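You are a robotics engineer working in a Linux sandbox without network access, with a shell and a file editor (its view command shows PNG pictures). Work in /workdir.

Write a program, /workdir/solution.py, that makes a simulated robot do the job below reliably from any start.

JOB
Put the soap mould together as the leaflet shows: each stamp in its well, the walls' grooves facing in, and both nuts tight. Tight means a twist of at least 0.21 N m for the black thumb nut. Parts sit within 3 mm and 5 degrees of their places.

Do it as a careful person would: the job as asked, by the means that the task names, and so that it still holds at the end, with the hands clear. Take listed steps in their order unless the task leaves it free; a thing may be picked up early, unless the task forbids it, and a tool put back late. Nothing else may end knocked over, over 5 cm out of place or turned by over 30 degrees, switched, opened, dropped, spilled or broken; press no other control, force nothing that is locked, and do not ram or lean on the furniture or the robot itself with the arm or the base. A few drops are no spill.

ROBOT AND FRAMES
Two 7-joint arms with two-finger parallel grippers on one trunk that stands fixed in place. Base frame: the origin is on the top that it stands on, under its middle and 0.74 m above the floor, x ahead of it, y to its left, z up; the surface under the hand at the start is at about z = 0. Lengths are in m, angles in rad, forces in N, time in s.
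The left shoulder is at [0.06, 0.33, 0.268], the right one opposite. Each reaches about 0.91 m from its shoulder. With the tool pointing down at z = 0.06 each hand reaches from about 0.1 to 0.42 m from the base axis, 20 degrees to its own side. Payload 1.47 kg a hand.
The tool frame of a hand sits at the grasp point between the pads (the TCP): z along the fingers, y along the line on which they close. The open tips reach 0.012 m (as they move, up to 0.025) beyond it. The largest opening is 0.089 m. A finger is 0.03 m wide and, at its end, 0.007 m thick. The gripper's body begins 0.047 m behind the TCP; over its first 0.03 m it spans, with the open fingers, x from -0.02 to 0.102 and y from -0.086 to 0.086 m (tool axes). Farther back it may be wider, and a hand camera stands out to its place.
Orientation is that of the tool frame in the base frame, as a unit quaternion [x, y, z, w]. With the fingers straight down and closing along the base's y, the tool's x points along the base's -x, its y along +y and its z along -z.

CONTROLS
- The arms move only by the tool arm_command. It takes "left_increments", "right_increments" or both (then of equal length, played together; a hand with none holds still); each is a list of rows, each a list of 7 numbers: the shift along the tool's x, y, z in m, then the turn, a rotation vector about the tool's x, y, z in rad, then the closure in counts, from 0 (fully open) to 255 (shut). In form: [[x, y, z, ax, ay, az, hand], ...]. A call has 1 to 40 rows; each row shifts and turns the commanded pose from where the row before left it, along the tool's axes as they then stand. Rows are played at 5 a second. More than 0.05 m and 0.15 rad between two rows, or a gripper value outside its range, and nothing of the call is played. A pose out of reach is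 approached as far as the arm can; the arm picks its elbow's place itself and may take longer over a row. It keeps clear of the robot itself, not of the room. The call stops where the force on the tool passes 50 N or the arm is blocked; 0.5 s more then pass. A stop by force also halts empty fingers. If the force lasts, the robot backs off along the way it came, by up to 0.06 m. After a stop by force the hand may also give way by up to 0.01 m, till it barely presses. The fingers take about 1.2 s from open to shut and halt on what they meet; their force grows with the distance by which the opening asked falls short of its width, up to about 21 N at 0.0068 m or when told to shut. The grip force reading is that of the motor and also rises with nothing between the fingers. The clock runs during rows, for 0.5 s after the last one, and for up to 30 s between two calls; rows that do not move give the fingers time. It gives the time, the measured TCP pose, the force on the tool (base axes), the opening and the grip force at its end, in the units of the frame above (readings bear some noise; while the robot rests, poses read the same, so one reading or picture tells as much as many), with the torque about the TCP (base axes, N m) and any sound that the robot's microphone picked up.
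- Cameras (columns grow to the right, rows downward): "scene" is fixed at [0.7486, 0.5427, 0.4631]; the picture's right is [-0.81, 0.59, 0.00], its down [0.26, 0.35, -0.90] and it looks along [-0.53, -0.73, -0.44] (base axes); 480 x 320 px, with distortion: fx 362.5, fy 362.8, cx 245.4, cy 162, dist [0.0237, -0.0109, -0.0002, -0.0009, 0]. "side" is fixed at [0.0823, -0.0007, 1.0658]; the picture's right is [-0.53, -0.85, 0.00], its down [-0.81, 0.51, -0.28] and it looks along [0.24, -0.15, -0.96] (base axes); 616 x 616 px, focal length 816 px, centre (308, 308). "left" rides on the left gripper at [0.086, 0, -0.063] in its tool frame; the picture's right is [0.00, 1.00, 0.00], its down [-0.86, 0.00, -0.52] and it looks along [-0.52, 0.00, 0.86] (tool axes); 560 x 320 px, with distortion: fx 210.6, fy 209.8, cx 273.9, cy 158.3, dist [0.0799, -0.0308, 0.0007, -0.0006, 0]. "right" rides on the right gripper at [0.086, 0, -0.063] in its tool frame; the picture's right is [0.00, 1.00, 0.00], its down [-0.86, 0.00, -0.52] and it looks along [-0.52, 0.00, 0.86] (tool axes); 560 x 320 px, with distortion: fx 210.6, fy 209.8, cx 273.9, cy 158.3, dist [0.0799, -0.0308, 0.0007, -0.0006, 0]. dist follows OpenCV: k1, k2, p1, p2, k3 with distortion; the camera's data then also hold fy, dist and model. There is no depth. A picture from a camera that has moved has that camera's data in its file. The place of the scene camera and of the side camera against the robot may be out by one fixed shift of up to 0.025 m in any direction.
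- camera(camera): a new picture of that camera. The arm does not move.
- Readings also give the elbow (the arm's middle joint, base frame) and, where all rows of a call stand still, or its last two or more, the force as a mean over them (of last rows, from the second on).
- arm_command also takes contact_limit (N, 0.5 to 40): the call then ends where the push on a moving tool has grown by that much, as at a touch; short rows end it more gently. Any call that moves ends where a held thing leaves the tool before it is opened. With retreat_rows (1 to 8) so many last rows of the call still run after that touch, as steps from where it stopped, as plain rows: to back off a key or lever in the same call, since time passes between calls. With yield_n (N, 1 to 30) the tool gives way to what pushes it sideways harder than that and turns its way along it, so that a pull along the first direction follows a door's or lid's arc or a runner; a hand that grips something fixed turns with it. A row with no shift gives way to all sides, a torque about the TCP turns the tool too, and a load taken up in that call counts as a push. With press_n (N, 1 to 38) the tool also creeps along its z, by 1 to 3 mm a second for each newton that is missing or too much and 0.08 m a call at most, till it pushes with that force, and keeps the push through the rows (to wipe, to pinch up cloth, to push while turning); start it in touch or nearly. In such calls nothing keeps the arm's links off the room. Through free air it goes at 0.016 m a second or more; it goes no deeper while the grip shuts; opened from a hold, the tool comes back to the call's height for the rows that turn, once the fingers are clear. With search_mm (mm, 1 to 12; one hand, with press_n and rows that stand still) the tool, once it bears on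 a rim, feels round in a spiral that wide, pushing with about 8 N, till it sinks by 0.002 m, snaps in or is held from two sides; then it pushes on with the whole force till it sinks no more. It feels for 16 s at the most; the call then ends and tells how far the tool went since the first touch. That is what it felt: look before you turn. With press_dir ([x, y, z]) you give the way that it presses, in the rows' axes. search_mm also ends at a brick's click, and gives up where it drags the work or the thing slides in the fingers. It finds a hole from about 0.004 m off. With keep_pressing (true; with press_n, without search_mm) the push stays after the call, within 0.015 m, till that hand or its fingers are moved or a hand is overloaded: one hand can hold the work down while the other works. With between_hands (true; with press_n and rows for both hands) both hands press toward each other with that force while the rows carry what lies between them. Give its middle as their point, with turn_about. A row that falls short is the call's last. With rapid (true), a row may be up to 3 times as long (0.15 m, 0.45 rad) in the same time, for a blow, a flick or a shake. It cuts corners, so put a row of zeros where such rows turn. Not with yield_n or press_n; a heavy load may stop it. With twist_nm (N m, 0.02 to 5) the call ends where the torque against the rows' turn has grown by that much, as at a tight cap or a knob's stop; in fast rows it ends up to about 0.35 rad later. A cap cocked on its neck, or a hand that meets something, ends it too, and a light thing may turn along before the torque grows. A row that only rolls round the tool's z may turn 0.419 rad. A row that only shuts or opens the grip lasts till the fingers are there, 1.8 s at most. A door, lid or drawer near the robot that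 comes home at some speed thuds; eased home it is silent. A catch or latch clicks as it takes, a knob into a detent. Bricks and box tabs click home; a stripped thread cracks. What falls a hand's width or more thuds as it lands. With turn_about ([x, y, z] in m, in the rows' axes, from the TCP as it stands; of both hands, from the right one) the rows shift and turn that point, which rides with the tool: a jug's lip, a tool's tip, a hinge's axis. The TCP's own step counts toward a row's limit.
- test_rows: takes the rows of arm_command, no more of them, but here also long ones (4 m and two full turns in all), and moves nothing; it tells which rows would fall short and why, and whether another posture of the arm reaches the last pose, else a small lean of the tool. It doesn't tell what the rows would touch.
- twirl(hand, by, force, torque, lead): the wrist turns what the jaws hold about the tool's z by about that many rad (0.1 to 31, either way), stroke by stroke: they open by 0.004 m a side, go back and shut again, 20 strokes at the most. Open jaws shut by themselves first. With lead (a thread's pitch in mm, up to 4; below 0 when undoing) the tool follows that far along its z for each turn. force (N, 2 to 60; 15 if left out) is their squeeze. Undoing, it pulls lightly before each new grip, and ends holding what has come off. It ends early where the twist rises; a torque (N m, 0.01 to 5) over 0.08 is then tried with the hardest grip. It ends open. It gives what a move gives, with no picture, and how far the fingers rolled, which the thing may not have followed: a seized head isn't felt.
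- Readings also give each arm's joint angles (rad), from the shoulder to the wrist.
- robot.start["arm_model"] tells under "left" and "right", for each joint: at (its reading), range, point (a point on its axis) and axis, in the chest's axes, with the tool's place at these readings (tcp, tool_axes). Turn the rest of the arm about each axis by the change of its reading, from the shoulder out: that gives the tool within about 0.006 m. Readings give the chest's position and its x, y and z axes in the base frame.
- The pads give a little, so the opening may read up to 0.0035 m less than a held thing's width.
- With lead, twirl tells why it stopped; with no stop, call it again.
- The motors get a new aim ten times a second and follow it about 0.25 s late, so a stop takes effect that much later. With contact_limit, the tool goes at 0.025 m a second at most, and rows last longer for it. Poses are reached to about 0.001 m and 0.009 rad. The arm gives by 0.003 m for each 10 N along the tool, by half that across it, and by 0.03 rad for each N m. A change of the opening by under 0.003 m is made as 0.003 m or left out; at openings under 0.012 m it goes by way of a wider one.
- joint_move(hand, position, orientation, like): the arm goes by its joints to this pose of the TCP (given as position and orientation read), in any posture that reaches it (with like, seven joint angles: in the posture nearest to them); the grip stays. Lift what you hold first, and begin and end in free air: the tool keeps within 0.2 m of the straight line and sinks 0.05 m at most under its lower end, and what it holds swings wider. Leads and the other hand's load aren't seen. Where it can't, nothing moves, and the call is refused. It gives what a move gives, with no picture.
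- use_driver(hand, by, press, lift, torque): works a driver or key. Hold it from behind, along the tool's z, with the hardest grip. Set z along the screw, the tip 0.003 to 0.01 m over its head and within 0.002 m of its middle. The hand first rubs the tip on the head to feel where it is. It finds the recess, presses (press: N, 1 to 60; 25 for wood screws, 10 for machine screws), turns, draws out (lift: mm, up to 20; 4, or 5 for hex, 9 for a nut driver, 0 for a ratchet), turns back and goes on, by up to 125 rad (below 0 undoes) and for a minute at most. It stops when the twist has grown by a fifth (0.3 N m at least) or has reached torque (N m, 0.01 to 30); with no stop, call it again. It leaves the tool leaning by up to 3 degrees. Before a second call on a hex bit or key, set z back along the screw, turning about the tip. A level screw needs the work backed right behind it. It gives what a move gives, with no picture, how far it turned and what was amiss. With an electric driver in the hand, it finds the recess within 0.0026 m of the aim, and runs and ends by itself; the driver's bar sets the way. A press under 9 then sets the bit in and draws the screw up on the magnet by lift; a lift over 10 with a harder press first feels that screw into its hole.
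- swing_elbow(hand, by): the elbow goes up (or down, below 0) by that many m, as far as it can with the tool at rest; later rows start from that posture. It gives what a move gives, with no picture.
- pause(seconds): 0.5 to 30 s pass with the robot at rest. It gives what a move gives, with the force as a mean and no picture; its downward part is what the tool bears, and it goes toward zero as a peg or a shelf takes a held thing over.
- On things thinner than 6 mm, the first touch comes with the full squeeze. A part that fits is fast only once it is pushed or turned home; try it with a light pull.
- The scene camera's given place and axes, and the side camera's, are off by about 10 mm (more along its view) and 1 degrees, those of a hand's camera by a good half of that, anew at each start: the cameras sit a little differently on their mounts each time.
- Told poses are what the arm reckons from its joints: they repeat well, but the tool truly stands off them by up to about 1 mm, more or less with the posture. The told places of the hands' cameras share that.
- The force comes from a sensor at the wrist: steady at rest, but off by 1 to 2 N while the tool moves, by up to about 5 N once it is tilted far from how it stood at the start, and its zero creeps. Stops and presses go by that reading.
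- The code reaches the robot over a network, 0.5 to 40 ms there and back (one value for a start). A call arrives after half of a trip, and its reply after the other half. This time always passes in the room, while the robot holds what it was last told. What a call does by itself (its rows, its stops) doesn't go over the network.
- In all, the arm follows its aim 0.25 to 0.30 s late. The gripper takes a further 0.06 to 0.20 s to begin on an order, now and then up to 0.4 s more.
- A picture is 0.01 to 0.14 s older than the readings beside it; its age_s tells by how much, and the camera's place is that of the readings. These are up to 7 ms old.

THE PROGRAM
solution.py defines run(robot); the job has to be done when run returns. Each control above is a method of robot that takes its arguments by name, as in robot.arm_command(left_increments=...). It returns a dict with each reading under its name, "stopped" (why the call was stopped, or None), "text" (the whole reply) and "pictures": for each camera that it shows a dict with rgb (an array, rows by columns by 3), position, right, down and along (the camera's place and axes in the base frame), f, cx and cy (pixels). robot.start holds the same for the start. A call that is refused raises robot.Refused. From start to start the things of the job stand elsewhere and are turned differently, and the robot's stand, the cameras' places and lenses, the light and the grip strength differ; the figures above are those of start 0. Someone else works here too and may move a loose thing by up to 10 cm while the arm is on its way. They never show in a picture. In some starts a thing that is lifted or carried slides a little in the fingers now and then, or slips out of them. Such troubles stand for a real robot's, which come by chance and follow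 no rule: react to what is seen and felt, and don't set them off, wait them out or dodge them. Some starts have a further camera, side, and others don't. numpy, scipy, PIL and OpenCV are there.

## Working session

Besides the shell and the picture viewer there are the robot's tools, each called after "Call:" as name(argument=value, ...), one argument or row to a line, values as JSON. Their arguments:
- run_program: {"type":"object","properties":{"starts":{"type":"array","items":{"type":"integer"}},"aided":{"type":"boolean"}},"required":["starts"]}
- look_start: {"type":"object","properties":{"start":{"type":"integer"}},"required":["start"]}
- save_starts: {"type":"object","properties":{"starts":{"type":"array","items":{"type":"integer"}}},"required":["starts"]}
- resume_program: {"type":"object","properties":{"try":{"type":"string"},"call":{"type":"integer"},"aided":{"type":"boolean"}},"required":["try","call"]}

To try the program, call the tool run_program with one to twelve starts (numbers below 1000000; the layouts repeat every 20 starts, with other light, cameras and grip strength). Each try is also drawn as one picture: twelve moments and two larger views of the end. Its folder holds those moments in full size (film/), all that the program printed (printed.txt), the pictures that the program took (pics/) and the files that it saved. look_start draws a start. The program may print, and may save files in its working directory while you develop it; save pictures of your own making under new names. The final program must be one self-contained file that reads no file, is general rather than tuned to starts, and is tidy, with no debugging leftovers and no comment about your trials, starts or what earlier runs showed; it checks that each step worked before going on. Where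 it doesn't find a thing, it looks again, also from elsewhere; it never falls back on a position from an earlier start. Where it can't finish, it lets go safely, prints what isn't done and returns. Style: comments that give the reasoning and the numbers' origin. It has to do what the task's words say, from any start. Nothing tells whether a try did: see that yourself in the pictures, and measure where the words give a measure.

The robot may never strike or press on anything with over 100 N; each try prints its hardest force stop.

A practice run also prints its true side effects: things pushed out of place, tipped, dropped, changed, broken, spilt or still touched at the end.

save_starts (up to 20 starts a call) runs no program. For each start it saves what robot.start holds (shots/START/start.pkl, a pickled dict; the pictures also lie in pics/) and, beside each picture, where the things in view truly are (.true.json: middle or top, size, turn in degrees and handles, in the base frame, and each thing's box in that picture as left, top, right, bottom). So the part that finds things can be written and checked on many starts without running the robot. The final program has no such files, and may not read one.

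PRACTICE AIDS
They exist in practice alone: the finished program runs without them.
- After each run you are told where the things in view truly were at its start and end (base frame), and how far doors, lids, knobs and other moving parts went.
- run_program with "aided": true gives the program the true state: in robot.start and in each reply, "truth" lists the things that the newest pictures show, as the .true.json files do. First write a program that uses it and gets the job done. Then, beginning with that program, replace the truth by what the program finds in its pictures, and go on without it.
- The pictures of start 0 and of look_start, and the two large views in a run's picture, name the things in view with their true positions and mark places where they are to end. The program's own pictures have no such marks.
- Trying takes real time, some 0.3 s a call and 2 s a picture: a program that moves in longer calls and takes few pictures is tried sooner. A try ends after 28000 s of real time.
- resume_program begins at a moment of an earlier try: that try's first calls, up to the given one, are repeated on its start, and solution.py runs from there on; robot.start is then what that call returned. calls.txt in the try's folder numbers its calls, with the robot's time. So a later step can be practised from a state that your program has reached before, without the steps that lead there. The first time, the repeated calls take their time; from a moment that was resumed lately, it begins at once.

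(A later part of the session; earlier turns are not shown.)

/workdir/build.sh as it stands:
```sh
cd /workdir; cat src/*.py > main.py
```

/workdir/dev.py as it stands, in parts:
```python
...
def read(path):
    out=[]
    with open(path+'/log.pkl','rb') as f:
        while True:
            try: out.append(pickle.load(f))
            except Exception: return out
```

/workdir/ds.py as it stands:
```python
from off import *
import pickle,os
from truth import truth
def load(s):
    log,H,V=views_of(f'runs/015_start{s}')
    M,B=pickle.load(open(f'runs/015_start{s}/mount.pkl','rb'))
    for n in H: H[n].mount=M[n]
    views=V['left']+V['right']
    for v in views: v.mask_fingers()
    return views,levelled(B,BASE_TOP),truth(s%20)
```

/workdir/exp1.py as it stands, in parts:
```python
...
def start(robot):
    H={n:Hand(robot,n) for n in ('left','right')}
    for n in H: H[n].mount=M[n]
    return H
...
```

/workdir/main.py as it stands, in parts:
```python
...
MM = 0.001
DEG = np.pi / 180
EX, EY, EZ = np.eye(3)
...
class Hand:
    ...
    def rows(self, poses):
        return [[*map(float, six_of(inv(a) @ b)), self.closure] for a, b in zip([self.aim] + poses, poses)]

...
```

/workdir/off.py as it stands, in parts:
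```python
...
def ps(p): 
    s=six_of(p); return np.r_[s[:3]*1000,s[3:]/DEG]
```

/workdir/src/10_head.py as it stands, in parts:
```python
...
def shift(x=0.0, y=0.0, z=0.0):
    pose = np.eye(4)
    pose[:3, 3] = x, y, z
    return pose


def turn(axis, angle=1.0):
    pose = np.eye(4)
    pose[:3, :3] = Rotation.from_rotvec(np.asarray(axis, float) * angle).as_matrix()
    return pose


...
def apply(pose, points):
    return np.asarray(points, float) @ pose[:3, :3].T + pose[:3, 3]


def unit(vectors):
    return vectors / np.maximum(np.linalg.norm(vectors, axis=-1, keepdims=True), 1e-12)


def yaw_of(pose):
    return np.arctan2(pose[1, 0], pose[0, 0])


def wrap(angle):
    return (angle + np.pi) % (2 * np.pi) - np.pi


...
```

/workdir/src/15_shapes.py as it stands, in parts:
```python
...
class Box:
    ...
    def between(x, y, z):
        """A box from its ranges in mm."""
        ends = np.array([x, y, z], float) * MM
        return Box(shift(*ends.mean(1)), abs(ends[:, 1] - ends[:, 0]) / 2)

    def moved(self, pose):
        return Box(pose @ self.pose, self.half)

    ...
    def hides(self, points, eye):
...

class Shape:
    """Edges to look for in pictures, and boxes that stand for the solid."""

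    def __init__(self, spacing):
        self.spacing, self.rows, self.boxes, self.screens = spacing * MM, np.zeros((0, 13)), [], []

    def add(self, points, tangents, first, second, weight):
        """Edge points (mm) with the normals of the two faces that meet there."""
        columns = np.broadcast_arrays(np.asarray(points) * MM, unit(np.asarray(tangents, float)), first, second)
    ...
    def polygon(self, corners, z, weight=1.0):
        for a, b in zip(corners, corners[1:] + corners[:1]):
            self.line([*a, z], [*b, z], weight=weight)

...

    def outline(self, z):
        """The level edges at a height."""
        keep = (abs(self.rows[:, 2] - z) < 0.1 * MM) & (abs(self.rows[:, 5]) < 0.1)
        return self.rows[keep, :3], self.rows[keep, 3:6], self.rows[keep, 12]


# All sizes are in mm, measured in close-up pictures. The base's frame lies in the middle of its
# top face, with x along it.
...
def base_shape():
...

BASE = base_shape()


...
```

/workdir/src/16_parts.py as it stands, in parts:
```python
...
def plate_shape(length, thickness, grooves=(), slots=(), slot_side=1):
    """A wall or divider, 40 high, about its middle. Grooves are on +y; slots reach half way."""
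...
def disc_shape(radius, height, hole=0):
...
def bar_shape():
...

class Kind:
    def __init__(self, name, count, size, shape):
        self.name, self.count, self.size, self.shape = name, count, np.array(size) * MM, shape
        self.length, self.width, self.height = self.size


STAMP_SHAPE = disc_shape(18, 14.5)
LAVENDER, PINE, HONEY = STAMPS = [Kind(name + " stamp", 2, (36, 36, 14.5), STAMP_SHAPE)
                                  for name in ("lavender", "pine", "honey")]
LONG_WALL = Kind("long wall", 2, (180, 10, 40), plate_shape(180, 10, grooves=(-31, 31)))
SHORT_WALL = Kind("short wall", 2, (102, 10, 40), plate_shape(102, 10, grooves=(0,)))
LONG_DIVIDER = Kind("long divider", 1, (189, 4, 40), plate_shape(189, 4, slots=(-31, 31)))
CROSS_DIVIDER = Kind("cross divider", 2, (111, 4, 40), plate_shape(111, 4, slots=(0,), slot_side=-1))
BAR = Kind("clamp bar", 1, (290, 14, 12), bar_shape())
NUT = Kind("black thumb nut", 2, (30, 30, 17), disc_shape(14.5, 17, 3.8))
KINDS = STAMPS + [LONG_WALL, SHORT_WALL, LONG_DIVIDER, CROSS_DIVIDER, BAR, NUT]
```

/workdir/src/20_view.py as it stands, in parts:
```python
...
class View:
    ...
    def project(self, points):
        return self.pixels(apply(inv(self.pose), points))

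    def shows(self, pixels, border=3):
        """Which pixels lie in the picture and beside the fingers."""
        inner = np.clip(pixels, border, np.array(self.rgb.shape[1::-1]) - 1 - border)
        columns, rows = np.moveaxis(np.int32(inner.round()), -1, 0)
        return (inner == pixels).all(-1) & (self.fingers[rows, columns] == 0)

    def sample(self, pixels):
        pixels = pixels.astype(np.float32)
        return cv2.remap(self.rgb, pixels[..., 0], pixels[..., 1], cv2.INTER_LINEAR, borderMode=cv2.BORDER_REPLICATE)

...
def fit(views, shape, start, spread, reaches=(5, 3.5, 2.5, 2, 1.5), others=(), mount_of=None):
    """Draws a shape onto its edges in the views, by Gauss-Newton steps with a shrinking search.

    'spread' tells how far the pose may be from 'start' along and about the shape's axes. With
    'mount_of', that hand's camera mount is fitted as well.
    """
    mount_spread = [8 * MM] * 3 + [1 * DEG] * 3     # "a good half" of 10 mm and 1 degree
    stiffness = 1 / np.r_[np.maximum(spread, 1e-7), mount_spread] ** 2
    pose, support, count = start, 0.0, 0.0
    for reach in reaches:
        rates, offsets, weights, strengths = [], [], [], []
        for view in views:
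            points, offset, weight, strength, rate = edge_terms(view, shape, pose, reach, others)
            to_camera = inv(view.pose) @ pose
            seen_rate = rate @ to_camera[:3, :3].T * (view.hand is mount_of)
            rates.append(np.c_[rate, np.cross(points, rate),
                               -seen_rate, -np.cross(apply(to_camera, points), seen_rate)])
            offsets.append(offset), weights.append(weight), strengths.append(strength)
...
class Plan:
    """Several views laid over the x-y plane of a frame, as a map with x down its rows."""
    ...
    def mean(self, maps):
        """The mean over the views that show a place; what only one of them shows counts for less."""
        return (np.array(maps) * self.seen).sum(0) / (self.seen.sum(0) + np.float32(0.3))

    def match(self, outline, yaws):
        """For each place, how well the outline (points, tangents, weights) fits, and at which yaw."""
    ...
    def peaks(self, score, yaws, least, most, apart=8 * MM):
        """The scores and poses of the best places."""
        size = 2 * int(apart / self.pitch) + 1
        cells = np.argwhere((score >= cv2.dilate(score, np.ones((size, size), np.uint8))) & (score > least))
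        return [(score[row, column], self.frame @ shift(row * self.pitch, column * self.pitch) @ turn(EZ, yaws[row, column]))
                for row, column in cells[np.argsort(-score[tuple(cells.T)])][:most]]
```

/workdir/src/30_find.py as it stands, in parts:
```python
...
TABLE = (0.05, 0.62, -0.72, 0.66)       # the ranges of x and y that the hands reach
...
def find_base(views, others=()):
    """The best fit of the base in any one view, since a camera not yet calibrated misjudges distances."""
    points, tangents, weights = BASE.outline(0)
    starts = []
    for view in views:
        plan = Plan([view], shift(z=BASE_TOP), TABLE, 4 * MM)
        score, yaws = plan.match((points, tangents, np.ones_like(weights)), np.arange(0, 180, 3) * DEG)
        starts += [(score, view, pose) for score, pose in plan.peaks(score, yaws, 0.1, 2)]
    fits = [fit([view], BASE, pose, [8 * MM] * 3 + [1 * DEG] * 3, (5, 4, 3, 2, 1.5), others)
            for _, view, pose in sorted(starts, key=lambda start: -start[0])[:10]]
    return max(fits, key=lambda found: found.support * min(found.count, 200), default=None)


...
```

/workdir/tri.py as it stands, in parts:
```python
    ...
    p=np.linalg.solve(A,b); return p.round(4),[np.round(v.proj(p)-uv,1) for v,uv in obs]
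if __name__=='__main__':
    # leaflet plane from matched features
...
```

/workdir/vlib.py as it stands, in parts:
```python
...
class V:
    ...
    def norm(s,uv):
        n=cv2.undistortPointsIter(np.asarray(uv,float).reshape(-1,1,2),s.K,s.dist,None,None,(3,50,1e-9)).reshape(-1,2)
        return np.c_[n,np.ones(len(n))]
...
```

View /workdir/v/a.png

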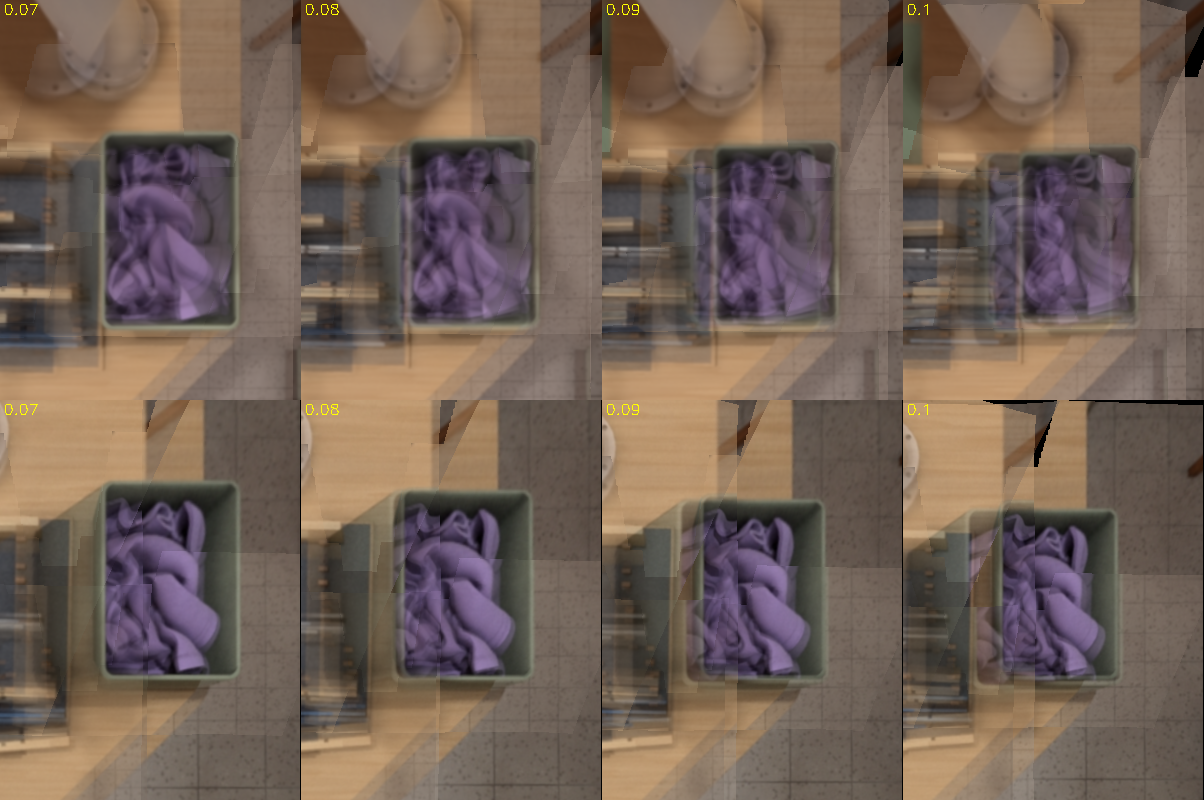

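```bash
cd /workdir
python - <<'E'
s=open('src/15_shapes.py').read()
a=s.index('    def outline(self, z):'); b=s.index('# All sizes are in mm')
s=s[:a]+'''    def outline(self, pose):
        """The edges that a pose puts into the x-y plane."""
        points, tangents = apply(pose, self.rows[:, :3]), self.rows[:, 3:6] @ pose[:3, :3].T
        keep = (abs(points[:, 2]) < 0.1 * MM) & (abs(tangents[:, 2]) < 0.1)
        return points[keep], tangents[keep], self.rows[keep, 12]


'''+s[b:]
s=s.replace('''BASE = base_shape()
''','''def leaflet_shape():
    """An A3 sheet with x up its slope, and the stand behind it."""
    shape = Shape(6)
    shape.polygon([(-148, -209), (148, -209), (148, 209), (-148, 209)], 0)
    shape.boxes = [Box.between([-150, 150], [-212, 212], [-150, 0])]
    return shape


BASE, LEAFLET = base_shape(), leaflet_shape()
LEAFLET_SLOPE = turn(EY, -60 * DEG)
''')
open('src/15_shapes.py','w').write(s)

s=open('src/16_parts.py').read()
a=s.index('class Kind:')
s=s[:a]+'''class Kind:
    """A sort of part. 'colour' has the ranges of hue (degrees), saturation (%) and value that it
    shows in sun and shade; 'twin' is the half turn that changes only its grooves or slots."""

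    def __init__(self, name, count, size, shape, colour, twin=None):
        self.name, self.count, self.shape, self.colour = name, count, shape, np.array(colour, float)
        self.size = self.length, self.width, self.height = np.array(size) * MM
        self.round = self.length == self.width
        self.twins = [np.eye(4)] + ([] if twin is None else [turn(twin, np.pi)])
        # Points just inside the solid, where its colour is to be seen.
        t = np.linspace(-1, 1, 12, endpoint=False)
        x, y = (0.3 * np.cos(np.pi * t), 0.3 * np.sin(np.pi * t)) if self.round else (0.4 * t, 0 * t)
        self.core = np.array([(a * self.length, b * self.width, side * (self.height / 2 - 1.5 * MM))
                              for a, b in zip(x, y) for side in (-1, 1)])

    def coloured(self, rgb):
        hue, saturation, value = np.moveaxis(cv2.cvtColor(np.float32(rgb), cv2.COLOR_RGB2HSV), -1, 0)
        low, high = self.colour.T
        return (((hue - low[0]) % 360 <= high[0] - low[0]) & (low[1] <= 100 * saturation)
                & (100 * saturation <= high[1]) & (low[2] <= value) & (value <= high[2]))

    def below_middle(self, pose):
        """How far the part reaches under its middle."""
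        up = abs(pose[2, :3])
        return (np.hypot(*up[:2]) * self.width + up[2] * self.height if self.round else up @ self.size) / 2


STAMP_SHAPE, WOOD = disc_shape(18, 14.5), [(20, 50), (18, 62), (90, 255)]
LAVENDER, PINE, HONEY = STAMPS = [Kind(name + " stamp", 2, (36, 36, 14.5), STAMP_SHAPE, colour) for name, colour in (
    ("lavender", [(250, 345), (20, 70), (30, 255)]), ("pine", [(70, 160), (26, 85), (20, 190)]),
    ("honey", [(32, 56), (60, 100), (70, 255)]))]
LONG_WALL = Kind("long wall", 2, (180, 10, 40), plate_shape(180, 10, grooves=(-31, 31)), WOOD, EZ)
SHORT_WALL = Kind("short wall", 2, (102, 10, 40), plate_shape(102, 10, grooves=(0,)), WOOD, EZ)
LONG_DIVIDER = Kind("long divider", 1, (189, 4, 40), plate_shape(189, 4, slots=(-31, 31)),
                    [(0, 360), (0, 24), (90, 255)], EX)
CROSS_DIVIDER = Kind("cross divider", 2, (111, 4, 40), plate_shape(111, 4, slots=(0,), slot_side=-1),
                     [(195, 235), (22, 85), (40, 255)], EX)
BAR = Kind("clamp bar", 1, (290, 14, 12), bar_shape(), [(-15, 11), (28, 100), (50, 255)])
NUT = Kind("thumb nut", 2, (30, 30, 17), disc_shape(14.5, 17, 3.8), [(0, 360), (0, 42), (0, 125)])
KINDS = STAMPS + [LONG_WALL, SHORT_WALL, LONG_DIVIDER, CROSS_DIVIDER, BAR, NUT]
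'''
open('src/16_parts.py','w').write(s)

s=open('src/30_find.py').read()
s=s.replace("BASE.outline(0)","BASE.outline(np.eye(4))")
s+='''

def find_leaflet(views):
    """The leaflet's pose, or None. It leans back by 30 degrees somewhere ahead of the base."""
    starts = []
    for foot in np.arange(0.38, 0.62, 0.008):
        plan = Plan(views, shift(foot) @ LEAFLET_SLOPE, (-0.02, 0.32, -0.55, 0.45), 4 * MM)
        starts += plan.peaks(*plan.match(LEAFLET.outline(np.eye(4)), np.arange(-8, 9, 2) * DEG), 0.15, 1)
    fits = [fit(views, LEAFLET, pose, [10 * MM] * 3 + [2 * DEG] * 3)
            for _, pose in sorted(starts, key=lambda start: -start[0])[:3]]
    best = max(fits, key=lambda found: found.support, default=None)
    return best.pose if best and best.support > 0.3 else None


class Thing:
    """A part where it was seen; 'quality' tells how well its edges and its colour were there."""

    def __init__(self, kind, pose, quality=1.0, count=0.0):
        self.kind, self.pose, self.quality, self.count = kind, pose, quality, count

    @property
    def place(self):
        return self.pose[:3, 3]

    @property
    def tilt(self):
        return np.arccos(min(abs(self.pose[2, 2]), 1))

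    def boxes(self):
        return [box.moved(self.pose) for box in self.kind.shape.boxes]


def nearest_views(views, point, most=6):
    """The closest views that show a point, all of one hand, as the arms disagree by a little."""
    views = sorted((view for view in views if view.shows(view.project(point[None]), 10)[0]
                    and (point - view.pose[:3, 3]) @ view.pose[:3, 2] > 0),
                   key=lambda view: np.linalg.norm(view.pose[:3, 3] - point))
    by_hand = [[view for view in views if view.hand is hand][:most] for hand in {view.hand for view in views}]
    return max(by_hand, default=[],
               key=lambda some: sum(np.linalg.norm(view.pose[:3, 3] - point) ** -2 for view in some))


def colour_share(views, kind, pose, others=()):
    points = apply(pose, kind.core)
    points = points[points[:, 2] >= np.median(points[:, 2]) - 2 * MM]
    hits = []
    for view in views:
        pixels = view.project(points)
        keep = view.shows(pixels)
        for box in others:
            keep &= ~box.hides(points, view.pose[:3, 3])
        hits += list(kind.coloured(view.sample(pixels[None]))[0, keep])
    return np.mean(hits) if hits else 0.0


def examine(views, kind, start, spread, others=(), reaches=(5, 3.5, 2.5, 2, 1.5)):
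    """Fits a part near a start pose, either way round."""
    others = [box for box in others
              if np.linalg.norm(box.pose[:3, 3] - start[:3, 3]) < np.linalg.norm(box.half) + kind.length / 2 + 0.08]
    fits = [fit(views, kind.shape, start @ twin, spread, reaches, others) for twin in kind.twins]
    best = max(fits, key=lambda found: found.support)
    colour = min(1, colour_share(views, kind, best.pose, others) / 0.6)
    return Thing(kind, best.pose, best.support * colour, best.count)


def rests(kind):
    """The ways a part may lie, the likelier first: its attitudes and the heights of its top.

    It lies on the table or on the felt of the tray or rack, 8 mm higher; the bar also on its
    supports. Discs that are tilted or on edge are tried from wherever their colour shows.
    """
    floors = np.array([16, 8, 0] if kind is BAR else [8, 0]) * MM
    attitudes = [np.eye(4)] + ([turn(EX, np.pi / 2)] if len(kind.twins) > 1 else [])
    return [(attitude, floors + 2 * kind.below_middle(attitude)) for attitude in attitudes]


class Search:
    """Looks for parts in an area of the table, in the given views."""

    def __init__(self, views, area=TABLE):
        self.views, self.area, self.plans = views, area, {}

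    def plan(self, height):
        level = round(height / (2 * MM))
        if level not in self.plans:
            self.plans[level] = Plan(self.views, shift(z=level * 2 * MM), self.area, 1.5 * MM)
        return self.plans[level]

    def colours(self, kind, plan, radius):
        share = plan.mean([kind.coloured(image) for image in plan.images])
        return cv2.GaussianBlur(np.float32(share), (0, 0), radius / plan.pitch)

    def outlines(self, kind, attitude, tops):
        down = shift(z=-kind.below_middle(attitude)) @ attitude
        yaws = [0] if kind.round else np.arange(0, np.pi, 6 * MM / kind.length)
        starts = []
        for top in tops:
            plan = self.plan(top)
            score, yaw = plan.match(kind.shape.outline(down), yaws)
            colour = np.minimum(1, 2 * self.colours(kind, plan, 6 * MM if kind.round else 1.5 * MM))
            starts += [(score, shift(z=top - pose[2, 3]) @ pose @ down)
                       for score, pose in plan.peaks(score * colour, yaw, 0.2, 8)]
        return [pose for _, pose in sorted(starts, key=lambda start: -start[0])]

    def blobs(self, kind):
        """Places where a disc's colour stands out. Felt has the nut's colour but is less dark."""
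        plan = self.plan(0.016)
        score = self.colours(kind, plan, 6 * MM)
        if kind is NUT:
            bright = np.float32(plan.mean(np.log(plan.images.max(-1) + 10)))
            inner, outer = (cv2.GaussianBlur(bright, (0, 0), radius / plan.pitch) for radius in (6 * MM, 18 * MM))
            score = score * (outer - inner) * (plan.seen.sum(0) > 1)
        else:
            score = score - self.colours(kind, plan, 18 * MM)
        return [pose for _, pose in plan.peaks(score, 0 * score, 0.08, 6)]

    def tumbled(self, kind, place, others):
        """The best fit of a disc at any tilt."""
        views = nearest_views(self.views, place, 4)
        starts = [shift(*place) @ turn(EZ, yaw) @ turn(EX, tilt * DEG)
                  for tilt in (25, 55, 90) for yaw in np.arange(0, 360 if tilt < 90 else 180, 45) * DEG]
        spread = [6 * MM] * 3 + [15 * DEG] * 3
        fits = sorted((fit(views, kind.shape, start, spread, (5, 3.5, 2.5)) for start in starts),
                      key=lambda found: -found.support)
        return max((examine(nearest_views(self.views, place), kind, found.pose, spread, others, (3, 2, 1.5))
                    for found in fits[:3]), key=lambda thing: thing.quality)

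    def find(self, kind, count, others):
        """Up to 'count' parts of a kind that lie clear of the boxes in 'others', the best first."""
        found = []

        def free(thing):
            return clearance(thing.boxes(), others) > -3 * MM and -6 * MM < thing.place[2] - kind.below_middle(thing.pose) < 0.05

        def best(least):
            kept = []
            for thing in sorted(found, key=lambda thing: -thing.quality):
                if thing.quality > least and all(clearance(thing.boxes(), other.boxes()) > -3 * MM for other in kept):
                    kept.append(thing)
            return kept[:count]

        for attitude, tops in rests(kind):
            if len(best(SURE)) < count:
                tilt = 15 * DEG if kind.round else 4 * DEG
                starts = [start for start in self.outlines(kind, attitude, tops) if free(Thing(kind, start))]
                found += filter(free, (examine(nearest_views(self.views, start[:3, 3]), kind, start,
                                               [4 * MM] * 3 + [tilt] * 3, others) for start in starts[:2 * count + 4]))
        if kind.round and len(best(SURE)) < count:
            sure = [box for thing in best(SURE) for box in thing.boxes()]
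            places = [pose[:3, 3] for pose in self.blobs(kind) if clearance([Box(pose, [MM] * 3)], others + sure) > 0]
            found += filter(free, (self.tumbled(kind, place, others) for place in places[:count + 2]))
        self.found = found
        return best(DOUBTFUL)


SURE, DOUBTFUL = 0.6, 0.3
'''
open('src/30_find.py','w').write(s)

s=open('src/15_shapes.py').read()
s=s.replace('''class Shape:''','''def clearance(boxes, others):
    """The least gap between two sets of boxes along their separating axes; below 0 they overlap."""
    if not len(boxes) or not len(others):
        return np.inf
    poses, halves = (np.array([getattr(box, name) for box in (*boxes, *others)]) for name in ("pose", "half"))
    first, second = np.indices((len(boxes), len(others))).reshape(2, -1) + [[0], [len(boxes)]]
    apart = poses[second, :3, 3] - poses[first, :3, 3]
    radii = np.linalg.norm(halves, axis=1)
    rough = np.linalg.norm(apart, axis=1) - radii[first] - radii[second]
    near = rough < 0.03
    if not near.any():
        return rough.min()
    first, second, apart = first[near], second[near], apart[near]
    a, b = poses[first, :3, :3].swapaxes(1, 2), poses[second, :3, :3].swapaxes(1, 2)
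    axes = unit(np.concatenate([a, b, np.cross(a[:, :, None], b[:, None] + 1e-6).reshape(-1, 9, 3) + 1e-9], 1))
    extent = sum((abs(axes @ own.swapaxes(1, 2)) * halves[index, None]).sum(2) for own, index in ((a, first), (b, second)))
    return (abs(np.einsum("nij,nj->ni", axes, apart)) - extent).max(1).min()


class Shape:''')
open('src/15_shapes.py','w').write(s)
s=open('src/20_view.py').read()
s=s.replace('''    pose, support, count = start, 0.0, 0.0
    for reach in reaches:''','''    pose, support, count = start, 0.0, 0.0
    for reach in reaches if views else ():''')
open('src/20_view.py','w').write(s)
E
sh build.sh
cat > t4.py <<'E'
from ds import *
import sys
def desc(th,T):
    nm='black thumb nut' if th.kind is NUT else th.kind.name
    tr=[t for t in T if t['name']==nm]
    d=[np.linalg.norm(th.place-t['centre']) for t in tr]; i=int(np.argmin(d))
    s=f"q{th.quality:.2f}"
    if d[i]>0.01: return s+f"?{(th.place*1000).round().astype(int)}T{th.tilt/DEG:.0f}"
    s+=f" e{d[i]*1000:.1f}"
    if tr[i]['tilt'] or th.tilt>2*DEG: s+=f" T{th.tilt/DEG:.0f}/{tr[i]['tilt']}"
    if not th.kind.round:
        dy=wrap(yaw_of(th.pose)-tr[i]['yaw']*DEG)/DEG
        if th.kind not in (LONG_WALL,SHORT_WALL): dy=(dy+90)%180-90
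        if abs(dy)>1: s+=f" Y{dy:.0f}"
        if th.kind in (LONG_DIVIDER,CROSS_DIVIDER) and th.pose[2,2]<0: s+=' FLIP'
    return s
if __name__=='__main__':
  for s in map(int,sys.argv[1:]):
    views,B,T=load(s); t=time.time()
    L=find_leaflet(views)
    print('==',s,'leaflet',ps(L),round(time.time()-t,1))
    others=[b.moved(B) for b in BASE.boxes]+[b.moved(L) for b in LEAFLET.boxes]
    S=Search(views); line=''
    for kind in KINDS:
        f=S.find(kind,kind.count,others)
        rest=[x.quality for x in S.found if all(np.linalg.norm(x.place-y.place)>0.008 for y in f)]
        line+=f"{kind.name[:8]}: "+', '.join(desc(x,T) for x in f)+f" (next {max(rest,default=0):.2f}) | "
        others+=[b for x in f for b in x.boxes()]
    print(line,round(time.time()-t,1))
E
export OMP_NUM_THREADS=1 OPENBLAS_NUM_THREADS=1; (python t4.py 22 27 28 30 > a.txt 2>&1 & python t4.py 34 36 38 > b.txt 2>&1; wait); cat a.txt b.txt
```

```text
== 22 leaflet [588.11 -98.9  134.68   0.33 -60.6    0.48] 2.2
lavender: q0.74 e0.6, q0.73 e0.7 (next 0.50) | pine sta: q0.78 e0.6 T2/0, q0.73 e0.3 T21/22 (next 0.49) | honey st: q0.77 e1.0, q0.75 e0.7 T21/21 (next 0.00) | long wal: q0.80 e0.6, q0.65 e1.7 T4/0 (next 0.56) | short wa: q0.75 e1.0, q0.73 e0.6 (next 0.00) | long div: q0.69 e0.4 (next 0.48) | cross di: q0.62 e0.8, q0.58 e0.5 (next 0.48) | clamp ba: q0.77 e0.3 (next 0.57) | thumb nu: q0.66 e0.4 T2/0, q0.52?[ 348 -262    9]T1 (next 0.45) |  29.2
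== 27 leaflet [ 580.43 -111.68  134.52    0.03  -60.08   -0.32] 2.2
lavender: q0.76 e2.2, q0.66 e2.9 (next 0.43) | pine sta: q0.65 e2.7, q0.65 e2.8 (next 0.50) | honey st: q0.68 e2.6, q0.67 e2.6 (next 0.49) | long wal: q0.80 e0.5, q0.71 e0.5 (next 0.52) | short wa: q0.77 e1.0, q0.73 e0.7 T90/90 (next 0.57) | long div: q0.76 e0.7 (next 0.36) | cross di: q0.68 e0.8, q0.65 e0.6 (next 0.54) | clamp ba: q0.76 e2.2 (next 0.57) | thumb nu: q0.65?[ 209 -355   19]T1, q0.58 e2.6 T89/90 (next 0.43) |  30.5
== 28 leaflet [535.7   65.35 134.92   0.04 -60.49  -0.67] 2.2
lavender: q0.72 e1.2, q0.62 e1.2 (next 0.46) | pine sta: q0.67 e1.3, q0.62 e1.7 (next 0.46) | honey st: q0.78 e1.5, q0.69 e1.4 (next 0.00) | long wal: q0.85 e1.1, q0.75 e1.0 (next 0.64) | short wa: q0.80 e1.6, q0.74 e1.0 (next 0.50) | long div: q0.84 e1.4 (next 0.50) | cross di: q0.80 e1.7, q0.76 e1.5 (next 0.65) | clamp ba: q0.73 e1.6 (next 0.48) | thumb nu: q0.64?[ 178 -150   15]T1, q0.61 e2.2 T3/0 (next 0.34) |  26.0
== 30 leaflet [533.59  -9.8  132.99   0.02 -59.54   0.05] 2.2
lavender: q0.80 e0.9, q0.77 e1.3 (next 0.42) | pine sta: q0.78 e1.1, q0.75 e0.9 (next 0.41) | honey st: q0.84 e1.1, q0.79 e1.2 (next 0.00) | long wal: q0.86 e0.6, q0.74 e2.1 T4/0 (next 0.68) | short wa: q0.84 e0.3, q0.84 e0.4 (next 0.59) | long div: q0.81 e0.5 (next 0.54) | cross di: q0.76 e0.3, q0.75 e0.9 (next 0.60) | clamp ba: q0.78 e1.0 T2/0 (next 0.58) | thumb nu: q0.73 e1.2, q0.60?[ 287 -449    8]T3 (next 0.40) |  26.4
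== 34 leaflet [ 582.41 -111.68  134.4     0.16  -59.76   -0.08] 2.3
lavender: q0.80 e0.5, q0.77 e0.5 (next 0.47) | pine sta: q0.80 e0.7, q0.75 e0.4 (next 0.42) | honey st: q0.76 e0.6, q0.73 e1.4 T18/17 (next 0.00) | long wal: q0.84 e1.5, q0.81 e1.4 (next 0.63) | short wa: q0.76 e1.4, q0.69 e0.7 (next 0.38) | long div: q0.80 e1.6 FLIP (next 0.59) | cross di: q0.69 e0.6, q0.66 e0.7 (next 0.54) | clamp ba: q0.70 e0.8 T20/23 (next 0.42) | thumb nu: q0.69?[ 206 -402   16]T1, q0.69 e0.8 (next 0.46) |  27.5
== 36 leaflet [533.05 -53.17 134.61  -0.15 -60.78  -0.49] 2.2
lavender: q0.76 e1.5 T19/18, q0.71 e0.4 (next 0.43) | pine sta: q0.77 e0.5, q0.75 e1.0 T21/20 (next 0.48) | honey st: q0.80 e0.6, q0.78 e0.5 T17/17 (next 0.42) | long wal: q0.84 e0.6, q0.83 e0.7 (next 0.59) | short wa: q0.80 e0.5 T89/90, q0.79 e0.4 (next 0.56) | long div: q0.78 e0.5 (next 0.59) | cross di: q0.80 e0.5, q0.78 e0.6 (next 0.63) | clamp ba: q0.72 e0.5 (next 0.47) | thumb nu: q0.70 e0.9, q0.61?[ 185 -335   17]T2 (next 0.40) |  28.5
== 38 leaflet [531.62 -60.45 134.54   0.23 -60.12   0.07] 2.2
lavender: q0.76 e0.7, q0.74 e0.5 (next 0.38) | pine sta: q0.78 e0.3, q0.68 e0.6 (next 0.42) | honey st: q0.82 e0.6 T20/21, q0.80 e0.5 (next 0.42) | long wal: q0.72 e1.0, q0.66 e1.2 T3/0 (next 0.45) | short wa: q0.82 e1.1, q0.74 e0.9 (next 0.49) | long div: q0.74 e0.9 (next 0.56) | cross di: q0.78 e0.8, q0.74 e0.9 (next 0.66) | clamp ba: q0.73 e0.4 T3/0 (next 0.53) | thumb nu: q0.66?[ 198 -311   16]T1, q0.62 e1.3 T40/48 (next 0.36) |  26.9
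```

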